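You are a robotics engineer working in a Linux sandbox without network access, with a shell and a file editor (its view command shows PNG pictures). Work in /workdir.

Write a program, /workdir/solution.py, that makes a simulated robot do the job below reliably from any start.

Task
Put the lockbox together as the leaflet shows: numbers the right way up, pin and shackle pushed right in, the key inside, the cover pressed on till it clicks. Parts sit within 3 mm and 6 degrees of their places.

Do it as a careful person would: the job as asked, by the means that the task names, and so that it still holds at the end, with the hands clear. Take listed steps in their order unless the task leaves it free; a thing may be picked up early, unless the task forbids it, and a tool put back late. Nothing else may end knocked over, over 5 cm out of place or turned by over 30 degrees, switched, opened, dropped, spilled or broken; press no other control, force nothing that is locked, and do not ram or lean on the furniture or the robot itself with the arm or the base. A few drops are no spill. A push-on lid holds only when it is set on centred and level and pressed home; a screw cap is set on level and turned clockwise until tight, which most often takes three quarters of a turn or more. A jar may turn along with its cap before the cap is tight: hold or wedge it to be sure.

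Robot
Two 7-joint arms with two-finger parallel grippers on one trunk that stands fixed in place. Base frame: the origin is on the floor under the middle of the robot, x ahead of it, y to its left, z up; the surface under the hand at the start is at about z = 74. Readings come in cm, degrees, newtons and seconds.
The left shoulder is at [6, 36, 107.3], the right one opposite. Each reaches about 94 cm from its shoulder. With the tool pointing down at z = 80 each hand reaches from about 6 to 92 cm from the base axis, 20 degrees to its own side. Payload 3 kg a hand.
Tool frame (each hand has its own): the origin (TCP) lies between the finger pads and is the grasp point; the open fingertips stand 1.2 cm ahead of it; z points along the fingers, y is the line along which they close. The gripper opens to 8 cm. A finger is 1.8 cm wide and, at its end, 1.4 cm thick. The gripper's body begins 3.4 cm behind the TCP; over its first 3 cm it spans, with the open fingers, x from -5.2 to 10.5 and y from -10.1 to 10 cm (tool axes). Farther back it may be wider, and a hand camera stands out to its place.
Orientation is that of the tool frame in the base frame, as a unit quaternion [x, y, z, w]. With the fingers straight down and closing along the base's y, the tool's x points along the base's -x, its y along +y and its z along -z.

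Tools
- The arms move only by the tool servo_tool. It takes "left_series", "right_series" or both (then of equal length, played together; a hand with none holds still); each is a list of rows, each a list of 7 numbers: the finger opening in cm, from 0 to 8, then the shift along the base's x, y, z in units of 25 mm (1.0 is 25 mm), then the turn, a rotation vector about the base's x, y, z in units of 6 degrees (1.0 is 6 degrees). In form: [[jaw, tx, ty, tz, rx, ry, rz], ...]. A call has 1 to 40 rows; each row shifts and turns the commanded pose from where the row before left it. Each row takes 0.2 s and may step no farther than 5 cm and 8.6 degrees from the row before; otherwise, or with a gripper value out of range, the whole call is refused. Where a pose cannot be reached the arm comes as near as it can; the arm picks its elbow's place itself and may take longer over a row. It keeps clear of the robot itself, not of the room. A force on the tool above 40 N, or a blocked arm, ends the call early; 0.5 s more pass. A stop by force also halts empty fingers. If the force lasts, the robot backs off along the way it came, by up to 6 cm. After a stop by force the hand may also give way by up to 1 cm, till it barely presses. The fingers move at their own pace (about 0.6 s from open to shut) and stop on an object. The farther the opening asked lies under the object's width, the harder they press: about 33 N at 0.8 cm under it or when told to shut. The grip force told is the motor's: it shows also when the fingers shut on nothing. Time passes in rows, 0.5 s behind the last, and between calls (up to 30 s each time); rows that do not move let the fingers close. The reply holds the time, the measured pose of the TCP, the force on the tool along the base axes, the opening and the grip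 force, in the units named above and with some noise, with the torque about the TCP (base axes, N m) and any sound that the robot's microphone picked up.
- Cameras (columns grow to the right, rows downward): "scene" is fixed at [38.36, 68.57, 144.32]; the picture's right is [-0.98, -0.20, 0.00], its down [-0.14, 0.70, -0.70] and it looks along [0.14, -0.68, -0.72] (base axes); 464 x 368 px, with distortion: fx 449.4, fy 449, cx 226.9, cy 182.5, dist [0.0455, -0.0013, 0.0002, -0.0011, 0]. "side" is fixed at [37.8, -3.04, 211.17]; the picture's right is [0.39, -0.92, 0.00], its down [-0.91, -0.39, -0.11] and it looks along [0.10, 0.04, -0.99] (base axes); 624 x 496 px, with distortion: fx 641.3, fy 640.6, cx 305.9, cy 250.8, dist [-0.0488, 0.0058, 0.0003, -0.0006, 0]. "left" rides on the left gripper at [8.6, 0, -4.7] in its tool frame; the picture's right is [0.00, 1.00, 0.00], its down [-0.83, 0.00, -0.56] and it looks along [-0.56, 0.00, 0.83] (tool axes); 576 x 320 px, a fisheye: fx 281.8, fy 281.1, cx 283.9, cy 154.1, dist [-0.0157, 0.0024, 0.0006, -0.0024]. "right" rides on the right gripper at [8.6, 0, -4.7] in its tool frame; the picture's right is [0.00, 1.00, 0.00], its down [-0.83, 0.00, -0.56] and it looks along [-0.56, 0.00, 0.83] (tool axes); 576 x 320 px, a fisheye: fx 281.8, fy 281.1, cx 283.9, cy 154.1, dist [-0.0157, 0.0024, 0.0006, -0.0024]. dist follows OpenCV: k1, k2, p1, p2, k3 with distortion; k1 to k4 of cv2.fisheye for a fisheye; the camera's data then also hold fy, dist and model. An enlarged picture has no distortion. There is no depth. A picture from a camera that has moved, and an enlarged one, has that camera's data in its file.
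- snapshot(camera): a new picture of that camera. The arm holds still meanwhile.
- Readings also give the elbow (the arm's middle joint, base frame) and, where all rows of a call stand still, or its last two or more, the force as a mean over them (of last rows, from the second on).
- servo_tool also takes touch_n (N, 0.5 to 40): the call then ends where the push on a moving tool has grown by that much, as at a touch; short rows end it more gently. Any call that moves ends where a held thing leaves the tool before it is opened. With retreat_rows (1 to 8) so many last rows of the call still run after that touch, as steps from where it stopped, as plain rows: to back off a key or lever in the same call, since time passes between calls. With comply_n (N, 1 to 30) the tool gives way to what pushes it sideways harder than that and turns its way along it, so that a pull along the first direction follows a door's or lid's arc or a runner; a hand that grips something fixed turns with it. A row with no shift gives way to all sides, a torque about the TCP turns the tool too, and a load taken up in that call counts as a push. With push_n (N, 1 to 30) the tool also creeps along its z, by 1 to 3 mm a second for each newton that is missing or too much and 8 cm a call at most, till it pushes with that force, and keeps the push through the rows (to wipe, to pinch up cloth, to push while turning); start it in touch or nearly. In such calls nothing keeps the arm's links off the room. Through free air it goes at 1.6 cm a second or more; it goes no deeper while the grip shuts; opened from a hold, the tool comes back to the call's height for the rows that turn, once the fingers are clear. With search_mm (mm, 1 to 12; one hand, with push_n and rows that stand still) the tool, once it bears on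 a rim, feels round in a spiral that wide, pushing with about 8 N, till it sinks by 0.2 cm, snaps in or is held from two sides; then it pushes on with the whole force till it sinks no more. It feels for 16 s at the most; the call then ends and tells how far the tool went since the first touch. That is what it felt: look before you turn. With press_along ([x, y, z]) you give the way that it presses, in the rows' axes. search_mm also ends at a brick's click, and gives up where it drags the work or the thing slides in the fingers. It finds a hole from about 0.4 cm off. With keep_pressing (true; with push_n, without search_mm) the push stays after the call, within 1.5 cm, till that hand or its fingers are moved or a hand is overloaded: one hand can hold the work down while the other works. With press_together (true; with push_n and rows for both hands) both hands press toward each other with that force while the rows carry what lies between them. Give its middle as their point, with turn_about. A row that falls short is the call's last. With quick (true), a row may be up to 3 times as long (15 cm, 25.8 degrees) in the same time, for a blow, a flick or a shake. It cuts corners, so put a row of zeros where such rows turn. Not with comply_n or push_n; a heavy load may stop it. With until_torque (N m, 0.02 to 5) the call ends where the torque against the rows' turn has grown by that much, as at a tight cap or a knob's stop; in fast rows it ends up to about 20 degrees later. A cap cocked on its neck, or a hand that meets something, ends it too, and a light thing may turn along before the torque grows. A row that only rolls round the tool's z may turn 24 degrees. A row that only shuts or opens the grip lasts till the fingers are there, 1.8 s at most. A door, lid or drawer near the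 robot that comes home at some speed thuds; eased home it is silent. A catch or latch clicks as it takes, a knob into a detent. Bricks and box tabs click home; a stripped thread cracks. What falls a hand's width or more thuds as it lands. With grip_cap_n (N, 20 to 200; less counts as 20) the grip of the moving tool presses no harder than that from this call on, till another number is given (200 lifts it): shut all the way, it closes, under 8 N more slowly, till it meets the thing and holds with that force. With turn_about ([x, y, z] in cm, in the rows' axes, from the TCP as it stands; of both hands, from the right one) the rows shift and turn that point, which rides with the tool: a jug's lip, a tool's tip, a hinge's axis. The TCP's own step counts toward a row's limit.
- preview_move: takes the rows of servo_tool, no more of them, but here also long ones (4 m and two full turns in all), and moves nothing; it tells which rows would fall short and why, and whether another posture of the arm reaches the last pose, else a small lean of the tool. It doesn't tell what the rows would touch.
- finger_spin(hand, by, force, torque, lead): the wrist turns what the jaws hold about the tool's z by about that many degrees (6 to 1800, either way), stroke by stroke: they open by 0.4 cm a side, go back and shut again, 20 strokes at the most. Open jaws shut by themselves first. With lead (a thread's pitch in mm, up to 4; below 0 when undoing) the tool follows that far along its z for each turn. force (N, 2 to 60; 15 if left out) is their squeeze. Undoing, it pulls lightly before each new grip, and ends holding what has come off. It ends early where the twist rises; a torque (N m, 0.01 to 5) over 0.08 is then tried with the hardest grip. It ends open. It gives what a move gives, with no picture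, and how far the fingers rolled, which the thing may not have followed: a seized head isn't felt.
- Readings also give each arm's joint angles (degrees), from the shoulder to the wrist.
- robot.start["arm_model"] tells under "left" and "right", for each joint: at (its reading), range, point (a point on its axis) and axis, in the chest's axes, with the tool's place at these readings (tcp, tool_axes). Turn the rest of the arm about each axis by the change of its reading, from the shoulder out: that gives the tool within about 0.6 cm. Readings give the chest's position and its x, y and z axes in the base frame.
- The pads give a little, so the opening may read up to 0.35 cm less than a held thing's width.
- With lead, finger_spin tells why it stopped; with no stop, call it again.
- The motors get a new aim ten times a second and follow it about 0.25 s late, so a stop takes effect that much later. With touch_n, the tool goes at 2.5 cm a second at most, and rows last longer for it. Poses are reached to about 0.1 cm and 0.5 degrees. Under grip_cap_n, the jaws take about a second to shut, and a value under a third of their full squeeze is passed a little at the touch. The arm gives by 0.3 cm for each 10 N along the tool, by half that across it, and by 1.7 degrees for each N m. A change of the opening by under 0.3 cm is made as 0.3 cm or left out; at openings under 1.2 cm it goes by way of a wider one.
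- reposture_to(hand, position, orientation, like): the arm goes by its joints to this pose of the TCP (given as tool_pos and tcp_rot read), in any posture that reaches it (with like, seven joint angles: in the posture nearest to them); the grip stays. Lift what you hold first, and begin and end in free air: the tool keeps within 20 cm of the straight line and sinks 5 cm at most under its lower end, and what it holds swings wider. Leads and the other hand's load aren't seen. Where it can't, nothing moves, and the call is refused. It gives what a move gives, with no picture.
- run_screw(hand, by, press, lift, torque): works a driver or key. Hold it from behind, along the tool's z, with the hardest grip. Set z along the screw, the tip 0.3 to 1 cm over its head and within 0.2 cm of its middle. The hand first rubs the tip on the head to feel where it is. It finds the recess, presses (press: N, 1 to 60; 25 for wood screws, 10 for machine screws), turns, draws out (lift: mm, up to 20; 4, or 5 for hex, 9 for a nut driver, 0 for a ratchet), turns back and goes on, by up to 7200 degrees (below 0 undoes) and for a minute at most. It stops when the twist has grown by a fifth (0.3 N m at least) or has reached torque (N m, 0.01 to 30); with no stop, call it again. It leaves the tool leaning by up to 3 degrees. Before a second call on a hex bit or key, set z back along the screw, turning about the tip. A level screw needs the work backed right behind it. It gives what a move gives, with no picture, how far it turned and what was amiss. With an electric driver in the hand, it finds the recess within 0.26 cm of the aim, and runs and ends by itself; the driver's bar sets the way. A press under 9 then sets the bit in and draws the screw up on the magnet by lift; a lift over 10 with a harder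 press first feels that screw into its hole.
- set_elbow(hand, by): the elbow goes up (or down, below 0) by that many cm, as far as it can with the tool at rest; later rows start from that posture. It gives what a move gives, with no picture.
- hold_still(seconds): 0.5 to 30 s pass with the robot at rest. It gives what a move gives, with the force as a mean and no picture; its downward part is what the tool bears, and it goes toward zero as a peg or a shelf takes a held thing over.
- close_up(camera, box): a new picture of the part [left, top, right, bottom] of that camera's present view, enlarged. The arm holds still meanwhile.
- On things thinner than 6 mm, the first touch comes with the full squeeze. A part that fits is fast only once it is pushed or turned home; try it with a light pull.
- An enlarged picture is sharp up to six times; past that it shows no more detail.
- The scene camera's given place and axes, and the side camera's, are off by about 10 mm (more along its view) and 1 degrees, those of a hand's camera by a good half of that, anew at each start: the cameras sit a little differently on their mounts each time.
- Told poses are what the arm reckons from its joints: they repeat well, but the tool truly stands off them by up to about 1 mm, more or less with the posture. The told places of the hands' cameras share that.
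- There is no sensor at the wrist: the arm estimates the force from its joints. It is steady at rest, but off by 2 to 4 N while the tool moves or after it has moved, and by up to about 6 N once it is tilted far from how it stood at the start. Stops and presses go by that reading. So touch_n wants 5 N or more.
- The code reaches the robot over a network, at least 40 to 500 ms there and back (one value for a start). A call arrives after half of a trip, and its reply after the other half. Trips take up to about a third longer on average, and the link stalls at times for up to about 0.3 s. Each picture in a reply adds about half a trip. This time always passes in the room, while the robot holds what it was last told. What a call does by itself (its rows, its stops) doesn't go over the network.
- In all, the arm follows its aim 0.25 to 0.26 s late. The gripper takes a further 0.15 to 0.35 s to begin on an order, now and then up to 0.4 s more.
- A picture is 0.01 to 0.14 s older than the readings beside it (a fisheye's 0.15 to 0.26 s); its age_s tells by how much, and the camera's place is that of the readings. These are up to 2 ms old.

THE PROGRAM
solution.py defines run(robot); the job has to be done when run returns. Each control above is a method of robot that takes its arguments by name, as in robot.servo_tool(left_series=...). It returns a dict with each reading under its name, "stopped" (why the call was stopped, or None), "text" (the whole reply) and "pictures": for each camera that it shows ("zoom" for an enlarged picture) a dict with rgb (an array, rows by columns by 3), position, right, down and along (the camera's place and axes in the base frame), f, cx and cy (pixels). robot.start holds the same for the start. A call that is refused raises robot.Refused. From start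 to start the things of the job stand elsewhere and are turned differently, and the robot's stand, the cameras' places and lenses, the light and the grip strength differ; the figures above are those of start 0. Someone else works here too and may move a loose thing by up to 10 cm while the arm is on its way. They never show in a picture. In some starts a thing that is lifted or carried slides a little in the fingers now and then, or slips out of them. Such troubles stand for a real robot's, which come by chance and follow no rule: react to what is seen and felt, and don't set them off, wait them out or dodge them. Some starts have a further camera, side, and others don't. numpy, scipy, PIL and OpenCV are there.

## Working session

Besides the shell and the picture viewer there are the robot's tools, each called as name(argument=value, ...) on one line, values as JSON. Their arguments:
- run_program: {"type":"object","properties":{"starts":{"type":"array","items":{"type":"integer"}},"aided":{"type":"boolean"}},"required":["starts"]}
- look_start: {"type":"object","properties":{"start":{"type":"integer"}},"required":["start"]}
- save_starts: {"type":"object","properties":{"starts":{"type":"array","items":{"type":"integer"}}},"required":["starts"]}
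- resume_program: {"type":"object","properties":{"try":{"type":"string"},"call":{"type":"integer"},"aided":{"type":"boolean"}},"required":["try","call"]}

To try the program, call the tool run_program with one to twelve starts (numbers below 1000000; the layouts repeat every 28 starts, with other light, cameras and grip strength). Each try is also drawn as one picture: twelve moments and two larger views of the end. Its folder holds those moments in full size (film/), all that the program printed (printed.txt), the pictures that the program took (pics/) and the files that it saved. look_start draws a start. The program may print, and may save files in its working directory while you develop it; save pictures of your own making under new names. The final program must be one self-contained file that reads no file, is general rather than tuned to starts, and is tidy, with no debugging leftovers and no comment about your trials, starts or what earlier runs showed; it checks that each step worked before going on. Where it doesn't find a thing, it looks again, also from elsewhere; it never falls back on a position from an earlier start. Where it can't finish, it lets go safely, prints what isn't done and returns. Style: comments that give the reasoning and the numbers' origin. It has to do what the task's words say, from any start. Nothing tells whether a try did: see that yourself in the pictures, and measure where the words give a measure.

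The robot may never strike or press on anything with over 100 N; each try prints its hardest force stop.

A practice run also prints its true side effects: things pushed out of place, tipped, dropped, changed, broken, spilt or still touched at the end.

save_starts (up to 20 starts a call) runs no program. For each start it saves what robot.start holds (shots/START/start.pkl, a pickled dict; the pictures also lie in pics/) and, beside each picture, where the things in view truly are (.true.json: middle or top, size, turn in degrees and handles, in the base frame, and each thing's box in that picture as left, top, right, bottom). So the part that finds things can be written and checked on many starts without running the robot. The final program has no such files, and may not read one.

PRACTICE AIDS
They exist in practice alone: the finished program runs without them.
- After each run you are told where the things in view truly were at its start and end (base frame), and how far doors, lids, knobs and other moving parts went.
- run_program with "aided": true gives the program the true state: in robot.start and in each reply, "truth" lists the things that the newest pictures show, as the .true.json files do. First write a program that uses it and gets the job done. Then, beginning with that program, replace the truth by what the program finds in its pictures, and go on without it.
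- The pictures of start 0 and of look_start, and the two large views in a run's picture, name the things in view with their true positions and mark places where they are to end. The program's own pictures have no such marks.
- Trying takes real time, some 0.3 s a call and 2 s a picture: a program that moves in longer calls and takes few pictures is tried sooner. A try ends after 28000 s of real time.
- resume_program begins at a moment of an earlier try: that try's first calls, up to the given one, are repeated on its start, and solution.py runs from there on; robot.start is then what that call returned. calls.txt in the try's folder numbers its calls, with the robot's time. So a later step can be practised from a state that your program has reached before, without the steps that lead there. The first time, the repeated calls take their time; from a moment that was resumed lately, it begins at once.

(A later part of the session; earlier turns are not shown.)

```bash
cd /workdir; cat src/60_scene.py src/70_plan.py
```

```text
# ---------------------------------------------------------------------------
# The table: what lies where, and where there is room
# ---------------------------------------------------------------------------

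CELL, MAP_CORNER, MAP_SHAPE = 0.25, np.array([10.0, -70.0]), (440, 560)
WOOD_HEIGHT = 2.4  # of the highest block
LEAST_SCORE = 0.25  # of a candidate in an overview; true parts reach 0.3 to 0.9


def cells(points):
    index = np.clip(((points[..., :2] - MAP_CORNER) / CELL).astype(int), 0, np.subtract(MAP_SHAPE, 1))
    return index[..., 0], index[..., 1]


def footprint(T, low, high, margin=0.0):
    """The cells under a posed box."""
    outline = cv2.convexHull(np.int32(np.c_[cells(corners(T, low, high, margin))[::-1]]))
    return cv2.fillConvexPoly(np.zeros(MAP_SHAPE, np.uint8), outline, 1) > 0


def disc(radius):
    return cv2.getStructuringElement(cv2.MORPH_ELLIPSE, (2 * round(radius / CELL) + 1,) * 2)


@functools.cache
def body_points(part, spacing):
    """The cover counts as plate, handle and what hangs under it, the leaflet as a wedge."""
    if part is LEAFLET:
        points = level_grid(np.arange(-22, 22, spacing), np.arange(-0.7, 20, spacing), 0.0).reshape(-1, 3)
        points[:, 2] = np.minimum((points[:, 1] + 0.8) * math.tan(math.radians(LEAFLET_SLOPE)), 27.5)
        return points
    if part is COVER:
        return skin([(part.low, (3.9, 7.2, 0.35)), ((-1.7, -3.3, 0), (1.7, -2.0, 1.55))], spacing)
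    return skin([(part.low, part.high)], spacing)


class Thing:
    """A part where it is. Its rest is None once it has been put into the case."""

    def __init__(self, part, rest, T):
        self.part, self.rest, self.T = part, rest, T
        self.read = rest is not WHEEL_STANDING  # only a close look tells which way up a wheel's digits are

    def box(self):
        return self.T, self.part.low, self.part.high


class Scene:
    def __init__(self, views, leaflet, edge, table):
        self.table, self.things = table, []
        self.overviews = [Overview(view, table) for view in views]
        self.fixed = np.full(MAP_SHAPE, -np.inf)
        places = level_grid(*(low + CELL * (np.arange(n) + 0.5) for low, n in zip(MAP_CORNER, MAP_SHAPE)), table)
        self.top = carry(inverse(edge), places)[..., 0] > 0.5
        if leaflet is not None:
            self.stamp(self.fixed, LEAFLET, leaflet)
        for overview in self.overviews:
            view = overview.view
            under = view.on_level(np.moveaxis(np.indices(view.rgb.shape[:2])[::-1], 0, -1), table)
            overview.untaken &= self.top[cells(under)] & (abs(under[..., 1]) < 56)
            if leaflet is not None:
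                overview.untaken &= ~silhouette(view, leaflet @ turn(X, LEAFLET_SLOPE), (-21.5, 0, -0.3), (21.5, 31, 0))
        self.places = places
        self.bare = self.top & np.any([o.at(~o.tints["dark"] & ~o.tints["wood"], places) for o in self.overviews], 0)
        # A point inside a block is covered by wood, or by something dark, from wherever it is seen.
        inside = places + 0.9 * Z
        wood = np.any([o.at(o.tints["wood"] & o.untaken, inside) for o in self.overviews], 0)
        wood &= ~np.any([o.at(~o.tints["wood"] & ~o.tints["dark"], inside) for o in self.overviews], 0)
        self.wood = cv2.morphologyEx(np.uint8(wood), cv2.MORPH_CLOSE, disc(0.75)) > 0

    # --- finding

    def find(self, rests, count, doubted):
        """Adds the best candidates for a part. Those at doubted places have failed a closer look."""
        found, heights = [], self.heights()
        for rest in rests if count > 0 else ():
            for overview in self.overviews:
                for T, score, _ in overview.candidates(rest):
                    score *= 0.6 ** sum(how is rest and gap(T, where)[0] < 1.5 for how, where in doubted)
                    if score > LEAST_SCORE * (0.5 if rest.part is COVER else 1):  # it may lean, and is tried level
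                        if rest.part in (PIN, SHACKLE):
                            odd = rest.propped != (self.wood_round(T) > 0.6)
                        else:
                            # The slots in the wooden holder and the borders of dark things look much like wheels.
                            odd = rest.part is WHEEL and heights[cells(T[:3, 3])] > self.table
                        found.append((score * 0.6 ** odd, Thing(rest.part, rest, T)))
        taken = []
        for _, thing in sorted(found, key=lambda candidate: -candidate[0]):
            if len(taken) < count and all(gap(thing.T, other.T)[0] > 1.6 for other in taken):
                taken.append(thing)
        for thing in taken:
            if thing.part is COVER:
                self.tilt_cover(thing)
            self.add(thing)

    def tilt_cover(self, cover):
        ends = corners(*cover.box())
        nearest = sorted(self.overviews, key=lambda o: (-o.at(o.usable, ends).sum(), gap(o.view.camera, cover.T)[0]))
        views, hands = [o.view for o in nearest[:2]], nearest[0].hand + nearest[1].hand
        cover.T = max((measure_cover(cover.T @ turn(Z, yaw), views, hands) for yaw in (0, 180)),
                      key=lambda found: found.score).T

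    def wood_round(self, T):
        """The share of wood on a circle round a place."""
        return self.wood[cells(T[:3, 3] + 1.4 * ring(0, 1, 16).points[:, [1, 2, 0]])].mean()

    def add(self, thing):
        self.things.append(thing)
        for overview in self.overviews:
            overview.untaken &= ~silhouette(overview.view, *thing.box(), 0.3)
        if not thing.rest or (thing.part in (PIN, KEY, CASE) and not thing.rest.propped):
            # Brass and red pass for wood.
            self.wood &= ~footprint(*thing.box(), 1.0 if thing.T[2, 3] > self.table + 2 else 0.6)
        if thing.part is not COVER:
            self.bare |= footprint(*thing.box(), 1.0) & self.top

    def of(self, part):
        return [thing for thing in self.things if thing.part is part and thing.rest]

    @property
    def case(self):
        return next(iter(self.of(CASE)), None)

    def along_with(self, thing):
        """A thing and all that moves when it does."""
        return [thing] + [other for other in self.things if thing.part is CASE and not other.rest]

    def put(self, thing, T):
        move = T @ inverse(thing.T)
        for other in self.along_with(thing):
            other.T = move @ other.T

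    def covered(self, thing, without):
        """Whether the cover lies on a thing."""
        inner = carry(thing.T, 0.8 * body_points(thing.part, 0.5))
        return any(footprint(*cover.box())[cells(inner)].any() and cover.T[2, 3] > thing.T[2, 3]
                   for cover in self.of(COVER) if cover is not thing and cover not in without)

    def on_table(self, T, rest):
        return shift(T[0, 3], T[1, 3], self.table) @ turn(Z, yaw_of(T @ inverse(rest.lift))) @ rest.lift

    # --- room

    def stamp(self, heights, part, T):
        points = carry(T, body_points(part, 0.15))
        np.maximum.at(heights, cells(points), points[:, 2])

    def heights(self, without=(), margin=0.25, unpropped=None):
        """How high everything stands, widened by a margin, were some things and one's support away."""
        wood = self.wood
        if unpropped and unpropped.rest.propped:
            # The pin's head stands out over the holder's edge; the other two lie on top of their blocks.
            low = (3.0, *PIN.low[1:]) if unpropped.part is PIN else unpropped.part.low
            wood = wood & ~footprint(unpropped.T, low, unpropped.part.high, 0.3 if unpropped.part is COVER else 2.5)
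        heights = np.where(wood, np.maximum(self.fixed, self.table + WOOD_HEIGHT), self.fixed)
        for thing in self.things:
            if thing not in without:
                self.stamp(heights, thing.part, thing.T)
        return np.maximum(cv2.dilate(heights + margin, disc(margin)), self.table - 0.05)

    def detours(self, carried, start, end):
        """Ways by two spots on which a load passes over fewer things than on the straight way, the best first."""
        def near(mask, reach):
            return ndimage.distance_transform_edt(~mask) * CELL < reach

        radius = np.linalg.norm(carried[0].part.high[:2])
        risk = 1 + 5 * near(self.heights(carried) > self.table, radius + 1.5) + 30 * near(~self.top, radius + 2)
        if self.case not in carried:
            # What falls into the case is the hardest to get back.
            risk += 60 * near(footprint(*self.case.box()), min(radius, 2.0) - 0.2)
        spots = np.r_[[start, end], level_grid(range(27, 72, 4), range(-40, 41, 4), start[2]).reshape(-1, 3)]
        ways = spots[None] - spots[:, None]
        legs = np.linalg.norm(ways[..., :2], axis=-1) * np.mean(
            [risk[cells(spots[:, None] + share * ways)] for share in np.linspace(0.02, 0.98, 30)], 0)
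        cost = legs[0][:, None] + legs + legs[1][None]
        best = np.unravel_index(np.argsort(cost, axis=None)[:200], cost.shape)
        return [spots[[i, j]] for i, j in zip(*best) if cost[i, j] < legs[0, 1] - 3]

    def room(self, heights):
        """For each cell, how far the table is bare all round."""
        return ndimage.distance_transform_edt(self.bare & ~self.wood & (heights < self.table)) * CELL


def clears(points, heights):
    return bool((points[:, 2] > heights[cells(points)]).all())


# ---------------------------------------------------------------------------
# Planning: which arm takes what, in which grip, and where it goes
# ---------------------------------------------------------------------------

HOVER = 8.0  # from this far above a grip the camera has the part in the middle of its picture
ELBOW_ROOM = 3.0  # left round what is set down: a finger and its way to open


@dataclass(frozen=True, eq=False)
class Grip:
    G: np.ndarray  # the tool's pose in the part's frame
    width: float  # of the part between the pads
    opening: float
    cost: float  # 0 if the part can go into the case in this grip
    settle: np.ndarray = field(default_factory=lambda: np.eye(4))  # from how the part is to lie to how it is let go


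def grips(at, yaws, width, opening, cost=0):
    """Upright grips with the TCP at `at`, and leaning ones whose fingertips come just as far down."""
    for yaw in yaws:
        for lean in (0, 12, -12, 24, -24, 36, -36):
            rise = TIP * (math.cos(math.radians(lean)) - 1) + 0.9 * abs(math.sin(math.radians(lean)))
            yield Grip(at @ hand_pose((0, 0, rise), yaw, lean), width, opening, cost + abs(lean) / 12)


def over_pin(x):
    """Upright over a point of a pin that lies on its head and its tip, the fingertips just off the table."""
    return shift(x, 0, 0) @ turn(Y, 3.3) @ shift(0, 0, TIP + 0.09 - carry(PIN_LYING.lift, x * X)[2])


def standing_up(yaw):
    """A flat wheel is taken with the hand leaning one way and let go with it leaning the other way, each as far
    as the hand clears the table. It is then 11 degrees short of upright, and would take 21 to fall back."""
    G = inverse(WHEEL_FLAT.lift) @ turn(Z, yaw) @ hand_pose((0.32, 0, 1.57), 0, 48)
    return Grip(G, 3.0, 4.4, 1, pose(0.15 * Z, (hand_pose((0, 0, 0), 0, -31) @ inverse(G))[:3, :3]))


STANDING_UP = [standing_up(yaw) for yaw in range(0, 360, 20)]
GRIPS = {
    # Over its centre of mass, or beside the pin's head once that is in the way.
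    CASE: [*grips(shift(0, 0.3, -1.2), (90, -90), 7.8, 8.0), *grips(shift(0, 2.2, -1.2), (90, -90), 7.8, 8.0, 2.5)],
    # Between the case's other wheels there is room for the fingers only on a wheel's rim.
    WHEEL: [*grips(shift(0, 0, 0.65), (0, 180), 3.0, 4.0), *grips(shift(0, 0, 0.65), (90, -90), 1.2, 2.2, 1)],
    # Pin and shackle go in with the camera on the case's side, where it sees both. The pin's head
    # is taken so far out that the fingers clear the case when it is home.
    PIN: [*grips(over_pin(4.15), (0,), 1.2, 2.4), *grips(over_pin(4.15), (180,), 1.2, 2.4, 1),
          *grips(over_pin(0), (0, 180), 0.46, 1.6, 3), *grips(over_pin(-2), (0, 180), 0.46, 1.6, 4)],
    SHACKLE: [*grips(shift(0, 1.2, 0.9), (90,), 5.1, 6.3), *grips(shift(0, 1.2, 0.9), (-90,), 5.1, 6.3, 1),
              *grips(shift(0, -0.5, 0.9), (90, -90), 5.1, 6.3, 1), *grips(shift(0, -2.2, 0.9), (90, -90), 5.1, 6.3, 2)],
    KEY: [*grips(shift(-1.56, 0, 1.15), (0, 180), 2.5, 3.6)],
    COVER: [*grips(shift(0, -2.67, 1.75), (0, 180), 1.25, 3.0)],
}


@dataclass(frozen=True, eq=False)
class Step:
    name: str
    part: Part
    home: np.ndarray  # the part's pose in the finished case
    over: tuple  # from there to where it is clear of the case's top
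    feelers: tuple  # if it is stopped, it is tried this far off, in turn: about as far as its place takes it from
    way: np.ndarray = None  # from home to where a part that is pushed in from the side starts

    def at(self, C, offset=(0, 0, 0)):
        return C @ pose(offset) @ self.home

    def station(self, C, G):
        """Where the part is held while it and the case are measured: beside the case, where it stands
        out against the table. The camera is then over the case, or leans so as to see it."""
        if self.way is None:
            beside = -np.sign(G[0, 0]) * (CASE.high[0] + self.part.high[0] + 1.1)
            return self.at(C, self.over + (beside - self.home[0, 3]) * X)
        return self.at(C, self.way + self.over) @ G @ turn(Y, 30) @ inverse(G)


# In the leaflet's order. Pin and shackle start with their tips 0.5 cm before the wall.
STEPS = [*(Step(f"wheel {k + 1}", WHEEL, pose(AXLE + x * X), (0, 0, 3.9), (0.18 * X,)) for k, x in enumerate(CRADLES)),
         Step("pin", PIN, pose(AXLE + 0.85 * X), (0, 0, 4.5), (0.18 * Z, 0.18 * Y, 0.35 * Z), 8.1 * X),
         Step("shackle", SHACKLE, shift(0, 8.5, -1.82), (0, 0, 4.5), (0.18 * Z, 0.18 * X, 0.35 * Z), 3.95 * Y),
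         Step("key", KEY, shift(0, -5.1, -1.25), (0, 0, 3.2), ()),
         Step("cover", COVER, np.eye(4), (0, 0, 3.3), (0.12 * X, 0.12 * Y))]


def find_in_wall(step, C, views, screens):
    """A pin or shackle, and how far it is from home. If it was let go on its way in, it sags about the mouth
    of its hole, at most till it meets the table. None if it rather lies on the table before the hole."""
    part, out, length, found = lying(step.part), unit(step.way), max(step.way), []
    mouth = C @ pose(np.where(out, CASE.high, step.home[:3, 3])) @ turn(Z, 90 * out[1])
    screens = [*screens, (C, CASE.low, CASE.high)]
    fall = step.home[2, 3] - CASE.low[2] - part.high[2]
    for depth in np.arange(-0.15, length - 0.5, 0.1):
        level = inverse(mouth) @ step.at(C, depth * out)
        sag = min(3 + 9 * depth, math.degrees(fall / corners(level, part.low, part.high)[:, 0].max()) + 1) / 2
        moves = turn(Y, sag) @ grid(0, 0, 0, 0, (sag, 1.5), (sag / 2, 1.5))
        best = search(mounted(part.edges, level), mouth, views, moves, part.channel, 0.08, screens)
        found.append((Fit(best.T @ level, best.score), depth))
    best, depth = max(found, key=lambda candidate: candidate[0].score)
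    fallen = step.at(C, step.way + (0, 0, CASE.low[2] - step.home[2, 3])) @ ON_TABLE[step.part].lift
    rival = search(part.edges, fallen, views, grid((1.5, 0.15), (1.5, 0.15), 0, 0, 0, (12, 2)), part.channel, 0.08, screens)
    return (best.T, depth) if best.score > max(0.27, rival.score) else (None, length)


def find_in_case(step, C, views, screens):
    """Where a step's part is in or on the case (None if it isn't seen there), and whether that is its place."""
    home, view = step.at(C), views[-1]
    if step.part is WHEEL:
        # In its cradle a wheel has about 0.15 cm of play. Upright digits give over 0.4, an empty cradle about 0.
        return None, max(digits_upright(view, home @ shift(x, 0, 0)) for x in (-0.15, 0, 0.15)) > 0.22
    if step.part is KEY:
        screens = [*screens, *((C, *wall) for wall in WALLS)]
        return None, contrast(KEY, measure(KEY, home, view, 0.45, 12, screens).T, view, screens) > 0.4
    if step.part is COVER:
        found = max((measure_cover(home @ shift(x, 0, 0), views, screens) for x in (0, -1.2, 1.2)),
                    key=lambda found: found.score)
        distance, angle = gap(found.T, home)
        # The open case has the cover's outline, which is half of its edges, but not its windows and letters.
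        return (found.T, distance < 0.4 and angle < 3) if found.score > 0.62 else (None, False)
    T, depth = find_in_wall(step, C, views, screens)
    return T, depth < 0.45


# place: where the thing is to be set down on the table, or None if it goes into the case.
Move = namedtuple("Move", "cost thing arm grip place")


def has_room(arm, T, opening, heights, for_fingers=None):
    """Whether a hand can come down to a pose."""
    return (arm.comfortable(T) and arm.comfortable(raised(T, HOVER)) and clears(carry(T, HAND_POINTS), heights)
            and clears(carry(T, finger_points(opening)), heights if for_fingers is None else for_fingers))


def cheapest(moves):
    return min(moves, key=lambda move: move.cost, default=None)


class Planner:
    """Finds the next move for the steps that are left. It moves nothing."""

    def __init__(self, arms, scene, steps, mishaps):
        self.arms, self.scene, self.steps, self.mishaps = arms, scene, steps, mishaps
        # By the time of a step, the parts of the earlier ones no longer lie about.
        self.spaces, gone = {}, scene.along_with(scene.case)
        for step in steps:
            gone = gone + scene.of(step.part)
            self.spaces[step] = scene.heights(gone)

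    def cost(self, arm, T):
        """An arm likes a pose in the middle of its reach, and none at which something went wrong."""
        gaps = [gap(T, where) for who, where in self.mishaps if who is arm]
        return abs(arm.stretch(T) - 45) / 50 + 1.5 * sum(distance < 1.5 and angle < 8 for distance, angle in gaps)

    def picks(self, thing, without=()):
        if self.scene.covered(thing, without):
            return []
        heights, beside = self.scene.heights(without), self.scene.heights([thing, *without], unpropped=thing)
        return [Move(grip.cost + self.cost(arm, thing.T @ grip.G), thing, arm, grip, None)
                for arm in self.arms for grip in (STANDING_UP if thing.rest is WHEEL_FLAT else GRIPS[thing.part])
                if has_room(arm, thing.T @ grip.G, grip.opening, heights, beside)]

    def fitters(self, step, C):
        """The arms and grips with which a step can be done on a case at C."""
        heights = self.spaces[step]
        poses = [step.at(C)] if step.way is None else [step.at(C, step.way * s) for s in (1, 0, 0.5, 0.25, 0.75)]
        if not all(self.scene.top[cells(T[:3, 3])] and clears(carry(T, body_points(step.part, 0.5)), heights)
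                   for T in poses):
            return []
        return [(arm, grip) for arm in self.arms for grip in GRIPS[step.part] if not grip.cost
                and all(has_room(arm, T @ grip.G, grip.opening, heights) for T in [*poses, step.station(C, grip.G)])]

    def site_cost(self, C, picks):
        """How many parts would have to change grips for a case at C; None if a step can't be done there."""
        cost = 0
        for step in sorted(self.steps, key=lambda step: step.way is None):
            fitters = self.fitters(step, C)
            if not fitters or (step.way is not None and self.crowds(step, C)):
                return None
            cost += sum(not any((move.arm, move.grip) in fitters for move in moves)
                        for thing, moves in picks.items() if thing.part is step.part) / (3 if step.part is WHEEL else 1)
        return cost

    def crowds(self, step, C):
        """Whether what this step leaves standing out of the case would be too near to a later part."""
        taken = footprint(step.at(C), step.part.low, step.part.high, ELBOW_ROOM - 0.5)
        return any(taken[cells(carry(thing.T, grip.G[:3, 3]))] for later in self.steps[self.steps.index(step) + 1:]
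                   for thing in self.scene.of(later.part) for grip in GRIPS[later.part][:1])

    def places(self, thing, near):
        """Poses on bare table with room all round, the nearest first; the ways into the case stay free."""
        scene, rest = self.scene, ON_TABLE[thing.part]
        heights = scene.heights(scene.along_with(thing))
        for step in self.steps:
            if step.way is not None and thing.part is not CASE:
                heights[footprint(step.at(scene.case.T, step.way), step.part.low, step.part.high)] = np.inf
        room = scene.room(heights)
        outline = np.concatenate([carry(inverse(thing.T) @ other.T, body_points(other.part, 1.0))
                                  for other in scene.along_with(thing)])
        spots = level_grid(range(30, 72, 2), range(-40, 41, 2), scene.table).reshape(-1, 3)
        turns = [turn(Z, yaw_of(thing.T) + yaw) @ rest.lift for yaw in sorted(range(-180, 180, 15), key=abs)]
        for spot in sorted(spots, key=lambda spot: np.linalg.norm(spot[:2] - near)):
            if room[cells(spot)] > ELBOW_ROOM:
                for T in (pose(spot) @ turned for turned in turns):
                    if room[cells(carry(T, outline))].min() > ELBOW_ROOM:
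                        yield T

    def relocation(self, thing, near, judge=lambda T: 0):
        """The best way to set a thing down elsewhere; judge gives a place's cost, or None if it won't do."""
        picks, moves = sorted(self.picks(thing), key=lambda move: move.cost), []
        heights = self.scene.heights(self.scene.along_with(thing))
        for T in self.places(thing, near) if picks else ():
            cost = judge(T)
            pick = None if cost is None else next(
                (m for m in picks if has_room(m.arm, T @ m.grip.settle @ m.grip.G, m.grip.opening, heights)), None)
            if pick:
                T = T @ pick.grip.settle
                cost += self.cost(pick.arm, T @ pick.grip.G) + np.linalg.norm(T[:2, 3] - near) / 20
                moves.append(pick._replace(cost=pick.cost + cost, place=T))
                if len(moves) == 60:
                    break
        return cheapest(moves)

    def clearing(self, thing):
        """A way to move a neighbour that keeps the fingers from a thing."""
        for other in sorted(self.scene.things, key=lambda other: gap(other.T, thing.T)[0]):
            if other.rest and other is not thing and self.picks(thing, self.scene.along_with(other)):
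                move = self.case_move() if other.part is CASE else self.aside(other)
                if move:
                    return move
        return None

    def aside(self, thing):
        """A way to set a thing down well clear of where it is."""
        taken = footprint(*thing.box(), ELBOW_ROOM)

        def judge(T):
            if taken[cells(carry(T, body_points(thing.part, 1.0)))].any():
                return None
            return self.site_cost(T, {}) if thing.part is CASE else 0

        return self.relocation(thing, np.array([45.0, thing.T[1, 3]]), judge)

    def free_picks(self):
        """How each loose thing could be taken, were the case and the other wheels out of the way."""
        return {thing: self.picks(thing, self.scene.along_with(self.scene.case) + self.scene.of(WHEEL))
                for thing in self.scene.things if thing.rest}

    def case_move(self):
        picks = self.free_picks()
        # Both arms work well in front of the robot's middle.
        return self.relocation(self.scene.case, np.array([44.0, 0.0]), lambda C: self.site_cost(C, picks))

    def next_move(self):
        case, step = self.scene.case, self.steps[0]
        if self.site_cost(case.T, {}) is None:
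            return self.case_move() or self.clearing(case)
        if self.steps == STEPS:
            # Moving the empty case once may save several parts a change of grip.
            move = self.case_move()
            if move and move.cost + 0.5 < self.site_cost(case.T, self.free_picks()):
                return move
        things, fitters = self.scene.of(step.part), self.fitters(step, case.T)
        direct = cheapest(move._replace(cost=move.cost + self.cost(move.arm, step.at(case.T) @ move.grip.G))
                          for thing in things for move in self.picks(thing) if (move.arm, move.grip) in fitters)
        if direct and direct.cost < 3:
            return direct
        for thing in things:
            heights = self.scene.heights([thing])
            move = self.relocation(thing, np.array([48.0, (thing.T[1, 3] + case.T[1, 3]) / 2]), lambda T: min(
                (self.cost(arm, T @ grip.G) for arm, grip in fitters
                 if has_room(arm, T @ grip.G, grip.opening, heights)), default=None))
            if move:
                return move
        return direct or next(filter(None, map(self.clearing, things)), None)
```

```bash
cd /workdir; cat src/80_job.py
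```

```text
# ---------------------------------------------------------------------------
# The job
# ---------------------------------------------------------------------------

TABLE = 74.0  # about; it is felt before anything is measured
TOUCH = 6.0  # N; the force reading alone wanders by up to 4 N
MOST_MOVES = 60  # the job takes about twelve


class Job:
    def __init__(self, robot):
        self.robot, self.arms = robot, [Arm(robot, "left"), Arm(robot, "right")]
        self.table, self.felt = TABLE, False
        self.scene, self.surveys = None, 0
        self.done = []  # steps that were seen to have worked
        self.doubted = []  # rests and poses for which a close look didn't find what an overview had shown
        self.mishaps = []  # arms and their poses at which something went wrong
        self.handled = set()  # parts that have been lifted, and so may have fallen
        self.searches = Counter()  # how often a step's part has been missed
        self.move, self.G = None, None  # what is in a hand, and how
        self.origin = None  # where that can be put back; None while it sticks in the case's wall

    def todo(self):
        return [step for step in STEPS if step not in self.done]

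    def planner(self):
        return Planner(self.arms, self.scene, self.todo(), self.mishaps)

    # --- getting about

    def travel(self, arm, goal):
        for other in self.arms:
            if other is not arm or (arm.twist() > 45 and not self.move):
                self.park(other)
        self.cross(arm, goal)

    def park(self, arm):
        if gap(arm.T, arm.standby)[0] > 1:
            try:
                self.cross(arm, arm.standby)
            except NoWay:
                # By its joints the arm swings wide, so it first gets as far from everything as it can.
                arm.move(raised(arm.T, max(0, arm.standby[2, 3] - arm.T[2, 3])))
                arm.move(shift(45 - arm.T[0, 3], 0, 0) @ arm.T)
                arm.unwind()
        if arm.twist() > 25:
            arm.unwind()

    def cross(self, arm, goal):
        """Up, across and down, as low as everything on the way allows."""
        points, carried = np.r_[HAND_POINTS, finger_points(arm.jaw)], []
        if self.move and self.move.arm is arm:
            carried = self.scene.along_with(self.move.thing)
            self.scene.put(self.move.thing, arm.T @ inverse(self.G))
            points = np.r_[points, *(carry(inverse(arm.T) @ t.T, body_points(t.part, 1.0)) for t in carried)]
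        heights = self.scene.heights(carried, 1.0) if self.scene else np.full(MAP_SHAPE, self.table)
        for bends in self.routes(arm, goal, carried):
            # The lowest level clears the case, wherever someone may have pushed it.
            for level in (4.5, 6, 9, 16, 29):
                way = [raised(T, max(0, self.table + level - carry(T, points)[:, 2].min()))
                       for T in (arm.T, *bends, goal)]
                if all(clears(carry(T, points), heights) for a, b in zip(way, way[1:]) for T in arm.path(a, b, 2.0)):
                    if arm.reaches(*way, goal):
                        return arm.go(*way, goal, step=2.0 if carried else 4.0)
                    break
        self.mishaps.append((arm, goal))
        raise NoWay(f"the {arm.name} hand finds no way")

    def routes(self, arm, goal, carried):
        """Lists of poses to go by. A load keeps over bare table where it can: it does no harm there if it falls."""
        if carried:
            poses = [arm.T, *arm.path(arm.T, goal, 1.0)]
            start, end = ((T @ inverse(self.G))[:3, 3] for T in (arm.T, goal))

            def bends(spots):
                gone = np.cumsum(np.linalg.norm(np.diff([start, *spots, end], axis=0)[:, :2], axis=1))
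                turned = [poses[round((len(poses) - 1) * length / gone[-1])] for length in gone[:-1]]
                return [shift(*(spot - (T @ inverse(self.G))[:3, 3])[:2], 0) @ T for spot, T in zip(spots, turned)]

            detours = map(bends, self.scene.detours(carried, start, end))
            yield from itertools.islice((way for way in detours if all(map(arm.comfortable, way))), 0, 12, 3)
        yield []
        # In the middle of its reach an arm has room to turn, away from the leaflet and from the trunk.
        for x in (50, 42):
            yield [shift(x - T[0, 3], 0, 0) @ T for T in (arm.T, goal)]
            yield [shift(x - T[0, 3], 20 * arm.side - T[1, 3], 0) @ T for T in (arm.T, goal)]

    def lower(self, arm, goal, slack, step=0.3):
        """Comes down to a pose, feeling its way, and tells whether it got to within slack of it."""
        arm.move(goal, step=step, touch_n=TOUCH)
        if self.move and arm.width < self.move.grip.width - 0.3:
            raise Trouble(f"the {self.move.thing.part.name} has slipped")
        return arm.T[2, 3] - goal[2, 3] < slack

    # --- surveying

    def prepare(self):
        for arm in self.arms:
            # The pads need a plain background, and another place gives them another one.
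            for place in (arm.standby, shift(8, -12 * arm.side, -4) @ arm.standby):
                if arm.calibration < 0.5:
                    self.travel(arm, place)
                    arm.calibrate()

    def overview(self, arm, x, y, pitch):
        """A wide picture with the camera 38 cm above the table."""
        arm.jaw = 8.0
        T = hand_pose((x, y, 0), 0, pitch)
        self.travel(arm, raised(T, self.table + 38 - (T @ arm.mount)[2, 3]))
        return arm.look_in((124, 0, 444, 300))

    def survey(self):
        """Maps the table, each time from somewhat other places."""
        left, right = self.arms
        aside = (0, 5, -5)[self.surveys % 3]
        self.surveys += 1
        views = [self.overview(left, 36, 28 + aside, 30), self.overview(left, 58, 28 + aside, 15),
                 self.overview(left, 58, aside, 15), self.overview(left, 36, aside, 30)]
        ahead = self.overview(left, 38, 5, -20)
        views += [self.overview(right, 36, aside - 28, 30), self.overview(right, 58, aside - 28, 15)]

        def scene():
            leaflet = find_leaflet(ahead, self.table)
            return Scene(views, leaflet.T if leaflet.score > 0.4 else None,
                         find_near_edge(views[3], self.table), self.table)

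        before, self.scene = self.scene and self.scene.case, scene()
        if not self.felt:
            self.feel_table(right)
            self.scene = scene()
        self.scene.find([CASE_STANDING], 1, self.doubted)
        case, todo = self.scene.case, self.todo()
        if not case:
            return
        if before and todo == STEPS[-1:] and case.T[:3, 0] @ before.T[:3, 0] < -0.9:
            case.T = case.T @ turn(Z, 180)  # under the cover it looks the same either way round
        for step in self.done:
            self.scene.add(Thing(step.part, None, step.at(case.T)))
        if todo and todo[0].part in self.handled:
            self.review(right, [step for step in todo if step.part is todo[0].part])
        for part, rests in RESTS.items():
            missing = sum(step.part is part for step in self.todo()) - len(self.scene.of(part))
            self.scene.find(rests, missing, self.doubted)

    def feel_table(self, arm):
        room = self.scene.room(self.scene.heights())
        spots = level_grid(range(36, 60), range(-30, 5), self.table).reshape(-1, 3)
        T = hand_pose(spots[room[cells(spots)].argmax()] + TIP * Z, 0)
        arm.jaw = 2.0
        self.travel(arm, raised(T, 3))
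        if arm.move(raised(T, -3), step=0.12, touch_n=TOUCH):
            self.table = arm.T[2, 3] - TIP
        self.felt = True
        arm.go(raised(arm.T, HOVER))

    def over_case(self, first):
        """Brings a hand's camera over the case, then to two of its sides; it yields the arm each time."""
        case, heights, sides = self.scene.case, self.scene.heights(margin=1.0), []
        for pitch in (28, 8, 8):
            for arm, yaw in itertools.product(sorted(self.arms, key=lambda arm: arm is not first), (0, 90, -90, 180)):
                T = arm.aimed(carry(case.T, Y), 21, yaw_of(case.T) + yaw, pitch)
                if (yaw, pitch) not in sides and has_room(arm, T, 8.0, heights):
                    sides.append((yaw, pitch))
                    arm.jaw = 8.0
                    with contextlib.suppress(NoWay):
                        self.travel(arm, T)
                        yield arm
                        break

    def review(self, first, steps):
        """Sees whether the parts of these steps are in their places, and notes those that got only part way."""
        case, scene = self.scene.case, self.scene
        views, places, screens = {step: [] for step in steps}, {}, []
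        for arm in self.over_case(first):
            screens, correction = screens + arm.fingers(), np.eye(4)
            if steps[0].part is not COVER:
                # Each view is tied to the case, which takes out the errors of arm and camera.
                seen = measure(CASE, case.T, arm.look(corners(*case.box(), 1.0)), 0.6, 4, arm.fingers())
                if seen.score < CASE.seen:
                    raise Trouble("the case isn't where it was seen")
                correction = case.T @ inverse(seen.T)
            for step in list(views):
                ends = [step.at(case.T, offset) for offset in ((0, 0, 0), step.way) if offset is not None]
                margin = 2.5 if step.part is COVER else 0.8
                view = arm.look(np.concatenate([corners(T, step.part.low, step.part.high, margin) for T in ends]))
                view.camera = correction @ view.camera
                views[step].append(view)
                places[step], home = find_in_case(step, case.T, views[step], screens)
                if home and (step.part is not COVER or any(arm.clicked for arm in self.arms)):
                    del views[step]
            if not views:
                break
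        self.done = [step for step in STEPS if step not in views and step in (*self.done, *steps)]
        scene.things = [thing for thing in scene.things if thing.rest]
        for step in self.done:
            scene.add(Thing(step.part, None, step.at(case.T)))
        for step in views:
            if places.get(step) is not None:
                scene.add(Thing(step.part, ON_CASE[step.part], places[step]))

    # --- measuring

    def locate(self, arm, thing, radius, screens=()):
        """Measures a thing from where the hand is. Someone may have moved it since it was last seen."""
        view, screens = arm.look(corners(*thing.box(), radius + 0.4)), [*arm.fingers(), *screens]
        if thing.part is COVER:
            found = measure_cover(thing.T, [view], screens)
        else:
            T = thing.T if thing.rest.lift is None else self.scene.on_table(thing.T, thing.rest)
            screens += [self.scene.case.box()] * (thing.part is not CASE)
            found = measure(lying(thing.part), T, view, radius, radius * (16 if thing.part is WHEEL else 7), screens)
        if found.score < lying(thing.part).seen:
            self.doubted.append((thing.rest, thing.T))
            raise Trouble(f"the {thing.part.name} isn't where it was seen")
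        if not thing.read:
            thing.read = True
            found = found if digits_upright(view, found.T) > 0 else Fit(found.T @ turn(Z, 180), found.score)
        self.scene.put(thing, found.T)

    def locate_case(self, arm):
        part = self.move.thing.part
        held = arm.T @ inverse(self.G), part.low, (*part.high[:2], 0.35) if part is COVER else part.high
        self.locate(arm, self.scene.case, 0.75, [held])
        return self.scene.case.T

    def check_hold(self, arm):
        """Measures how the part sits in the fingers; it may have slid between the pads."""
        part, grip = self.move.thing.part, self.move.grip
        if abs(arm.width - grip.width) > 0.3:
            raise Trouble(f"the {part.name} has slipped")
        view = arm.look(corners(arm.T @ inverse(self.G), part.low, part.high, 1.0))
        found = measure_held(part, arm.T @ inverse(self.G), view, arm.fingers())
        if found.score < part.seen:
            raise Trouble(f"the {part.name} isn't in the fingers as it was taken")
        self.G = inverse(found.T) @ arm.T
        distance, angle = gap(self.G, grip.G)
        ends = corners(np.eye(4), part.low, part.high)
        sunk = abs((carry(inverse(self.G), ends) - carry(inverse(grip.G), ends))[:, 2]).max()
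        # The fingertips reach only 0.3 cm beyond the middle of the shackle's rod.
        if distance > 0.9 or angle > 9 or (part is SHACKLE and sunk > 0.3):
            raise Trouble(f"the {part.name} has slid far in the fingers")
        # One camera judges the height of a thin part less well than the table did that it was taken from.
        if part in (PIN, SHACKLE) and sunk < 0.22:
            self.G = grip.G @ inverse(as_pose(as_six(inverse(self.G) @ grip.G) * (1, 1, 0, 0, 0, 1)))

    # --- taking and setting down

    def approach(self, move):
        hover = raised(move.thing.T @ move.grip.G, HOVER)
        move.arm.jaw = move.grip.opening
        distance, angle = gap(move.arm.T, hover)
        if distance > 1.5 or angle > 10 or abs(move.arm.width - move.arm.jaw) > 0.2 or not move.thing.read:
            self.travel(move.arm, hover)
            self.locate(move.arm, move.thing, 1.05)

    def take(self, move):
        arm, thing, grip = move.arm, move.thing, move.grip
        self.approach(move)
        # A last look with the fingertips just above the part, where the camera errs least.
        arm.go(raised(thing.T @ grip.G, 3.2), step=2.0)
        self.locate(arm, thing, 0.3)
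        goal = thing.T @ grip.G
        arm.go(raised(goal, 3.1), step=0.5)
        if not self.lower(arm, goal, 0.25, 0.4):
            self.mishaps.append((arm, goal))
            raise Trouble(f"the fingers were stopped on their way to the {thing.part.name}")
        arm.set_jaw(grip.width - 1 if grip.width > 1.5 else 0)  # 0.8 cm under its width gives the full squeeze
        if abs(arm.width - grip.width) > 0.3:
            self.mishaps.append((arm, goal))
            arm.set_jaw(grip.opening)
            raise Trouble(f"the fingers didn't close on the {thing.part.name} as they should")
        # The pads centre the part, but its height in them is what the hand had reached.
        self.G = inverse(thing.T) @ raised(goal, arm.T[2, 3] - goal[2, 3])
        self.move, self.origin = move._replace(grip=replace(grip, G=self.G)), thing.T
        self.handled.add(thing.part)
        if thing.rest in (ON_CASE[PIN], ON_CASE[SHACKLE]):
            self.draw_out(arm, next(step for step in STEPS if step.part is thing.part))
        arm.go(raised(arm.T, 2.5), step=0.7)

    def draw_out(self, arm, step):
        """Levels a part that hangs in its hole, and pulls it clear of the wall."""
        C, out = self.scene.case.T, unit(step.way)
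        depth = carry(inverse(C), self.origin[:3, 3]) @ out - step.home[:3, 3] @ out
        self.origin = None
        arm.go(step.at(C, depth * out) @ self.G, step=0.3)
        arm.go(step.at(C, step.way + out) @ self.G, step=0.4)
        self.origin = self.scene.on_table(step.at(C, step.way + out), ON_TABLE[step.part])

    def set_down(self, place):
        arm, thing = self.move.arm, self.move.thing
        self.travel(arm, raised(place @ self.G, 5))
        if not self.lower(arm, raised(place @ self.G, -0.3 if thing.part is COVER else -0.05), 0.8):
            self.mishaps.append((arm, place @ self.G))
            raise Trouble(f"something is in the way of the {thing.part.name}")
        self.scene.put(thing, place)
        self.let_go(self.move.grip.opening)

    def relocate(self, move):
        self.take(move)
        self.set_down(move.place)
        thing = move.thing
        thing.read &= thing.rest is not WHEEL_FLAT
        thing.rest = ON_TABLE[thing.part]
        self.scene.put(thing, self.scene.on_table(thing.T, thing.rest))

    def let_go(self, opening):
        arm, self.move = self.move.arm, None
        arm.set_jaw(opening)
        arm.go(raised(arm.T, 3.2), step=0.6)

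    # --- the steps

    def install(self, step):
        arm, thing = self.move.arm, self.move.thing
        for off in [np.zeros(3), *(sign * feeler for feeler in step.feelers for sign in (1, -1))]:
            # Part and case are measured from one pose, so that the camera's errors mostly cancel.
            self.travel(arm, step.station(self.scene.case.T, self.G) @ self.G)
            self.check_hold(arm)
            C = self.locate_case(arm) @ pose(off)
            if self.put_in(arm, step, C) if step.way is None else self.push_in(arm, step, C):
                break
        else:
            raise Trouble(f"the {step.name} doesn't go in")
        thing.rest, thing.T = None, step.at(self.scene.case.T)
        self.review(arm, [step])
        if step not in self.done:
            raise Trouble(f"the {step.name} isn't in its place")

    def put_in(self, arm, step, C):
        home, over = step.at(C) @ self.G, step.at(C, step.over) @ self.G
        arm.go(over, step=1.5)
        if step.part is WHEEL:
            # The compartment leaves the fingers no room to open wider.
            placed, opening = self.lower(arm, raised(home, 0.05), 0.3), 3.3
        elif step.part is KEY:
            # The fingers don't fit into the pocket, so the key falls its last 1.4 cm.
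            placed, opening = self.lower(arm, raised(home, 1.45), 0.3), 3.2
        else:
            placed, opening = self.press_on(arm, home), 3.0
        if placed:
            self.let_go(opening)
        else:
            arm.go(over, step=0.6)
        return placed

    def push_in(self, arm, step, C):
        start = step.at(C, step.way) @ self.G
        arm.go(raised(start, 3), step=1.5)
        if not self.lower(arm, start, 0.3, 0.5):
            return False
        arm.go(start, step=0.3)
        origin, self.origin = self.origin, None
        if self.slide_home(arm, step):
            self.let_go(self.move.grip.opening)
            return True
        out = C[:3, :3] @ unit(step.way)
        arm.go(pose(out * ((start - arm.T)[:3, 3] @ out + 0.3)) @ arm.T, step=0.4)
        self.origin = origin
        return False

    def slide_home(self, arm, step):
        """Pushes in strokes. The case slides at about 5 N, too little to feel, so it is watched instead:
        it has to stay put until the part is home, and then go along with it."""
        case = self.scene.case
        out = case.T[:3, :3] @ unit(step.way)

        def depth():
            return (arm.T @ inverse(self.G) - step.at(case.T))[:3, 3] @ out

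        for stroke in (1.7, 2.2, 2.2, 3, 3):
            last = depth() < stroke
            before, stroke = depth(), depth() + 0.4 if last else stroke
            arm.move(pose(-out * stroke) @ arm.T, step=0.2, touch_n=15)
            view = arm.look(corners(*case.box(), 1.0))
            slid = measure_slide(CASE, case.T, view, -out, np.arange(-0.3, stroke + 0.3, 0.05), arm.fingers())
            if slid.score < 0.3:
                return False
            self.scene.put(case, slid.T)
            if last or depth() > before - stroke + 0.5:
                return depth() < 0.35
        return False

    def press_on(self, arm, home):
        """Chamfers under the cover centre it from 1.5 cm above home on, which takes more than a touch. Its catches
        then snap at 18 to 30 N; the robot stops by itself at 40. After each stop the hand eases off."""
        for each in self.arms:
            each.clicked = False
        arm.go(raised(home, 1.8), step=0.5)
        for force in (15, 25, 31, 35):
            arm.move(raised(home, -1.2), step=0.1, touch_n=force)
            if arm.clicked or arm.T[2, 3] - home[2, 3] > 0.75:
                break
        if arm.clicked:
            arm.move(raised(arm.T, 0.1), step=0.1)
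        return arm.clicked

    # --- all of it

    def advance(self):
        """Makes one move toward the next step, and tells whether it is worth going on."""
        step = self.todo()[0]
        if not self.scene.case or not self.scene.of(step.part):
            return self.look_for(step)
        move = self.planner().next_move()
        if not move:
            print(f"there is no way to get at the {step.name}; looking again")
            self.doubted += [(thing.rest, thing.T) for thing in self.scene.of(step.part)]
            return self.look_for(step)
        if not move.thing.read:
            self.approach(move)
        elif move.place is None:
            self.take(move)
            self.install(step)
        else:
            self.relocate(move)
        return True

    def look_for(self, step):
        """Looks again, from elsewhere and with the things moved aside that a part may lean on or lie under."""
        hiders = [None, *((CASE, COVER) if step.part in self.handled else (COVER, CASE)), None, None]
        self.searches[step] += 1
        if self.searches[step] > len(hiders):
            print(f"the {step.name if self.scene.case else 'case'} is nowhere that a hand could take it")
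            return False
        for thing in self.scene.of(hiders[self.searches[step] - 1]) if self.scene.case else ():
            move = self.planner().aside(thing)
            if move:
                self.relocate(move)
        self.survey()
        return True

    def holding(self):
        arm = self.move.arm
        return arm.width > arm.jaw + 0.2 and not arm.lost()

    def withdraw(self):
        """Puts back what is still held, or else down where it is, and lifts the hands clear."""
        if self.move and self.origin is not None and self.holding():
            with contextlib.suppress(Trouble):
                self.set_down(self.origin)
        if self.move:
            arm, grip, aloft = self.move.arm, self.move.grip, self.origin is not None and self.holding()
            self.move = None
            if aloft and abs(arm.force[2]) < TOUCH:
                arm.move(raised(arm.T, self.table - arm.T[2, 3]), step=0.3, touch_n=TOUCH)
            arm.set_jaw(min(grip.opening, grip.width + 0.35))
        for arm in self.arms:
            if arm.T[2, 3] < self.table + 10:
                arm.move(raised(arm.T, self.table + 10 - arm.T[2, 3]), step=0.8)

    def work(self):
        surveyed = False
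        for _ in range(MOST_MOVES):
            try:
                if not surveyed:
                    self.withdraw()
                    self.prepare()
                    self.survey()
                    surveyed = True
                if not (self.todo() and self.advance()):
                    break
            except (Trouble, self.robot.Refused) as trouble:
                print(f"{trouble}; looking again")
                surveyed = False
        for finish in (self.withdraw, *(functools.partial(self.park, arm) for arm in self.arms)):
            with contextlib.suppress(Trouble, self.robot.Refused):
                finish()


def run(robot):
    job = Job(robot)
    job.work()
    print("not done: " + ", ".join(step.name for step in job.todo()) if job.todo() else "the lockbox is together")
```

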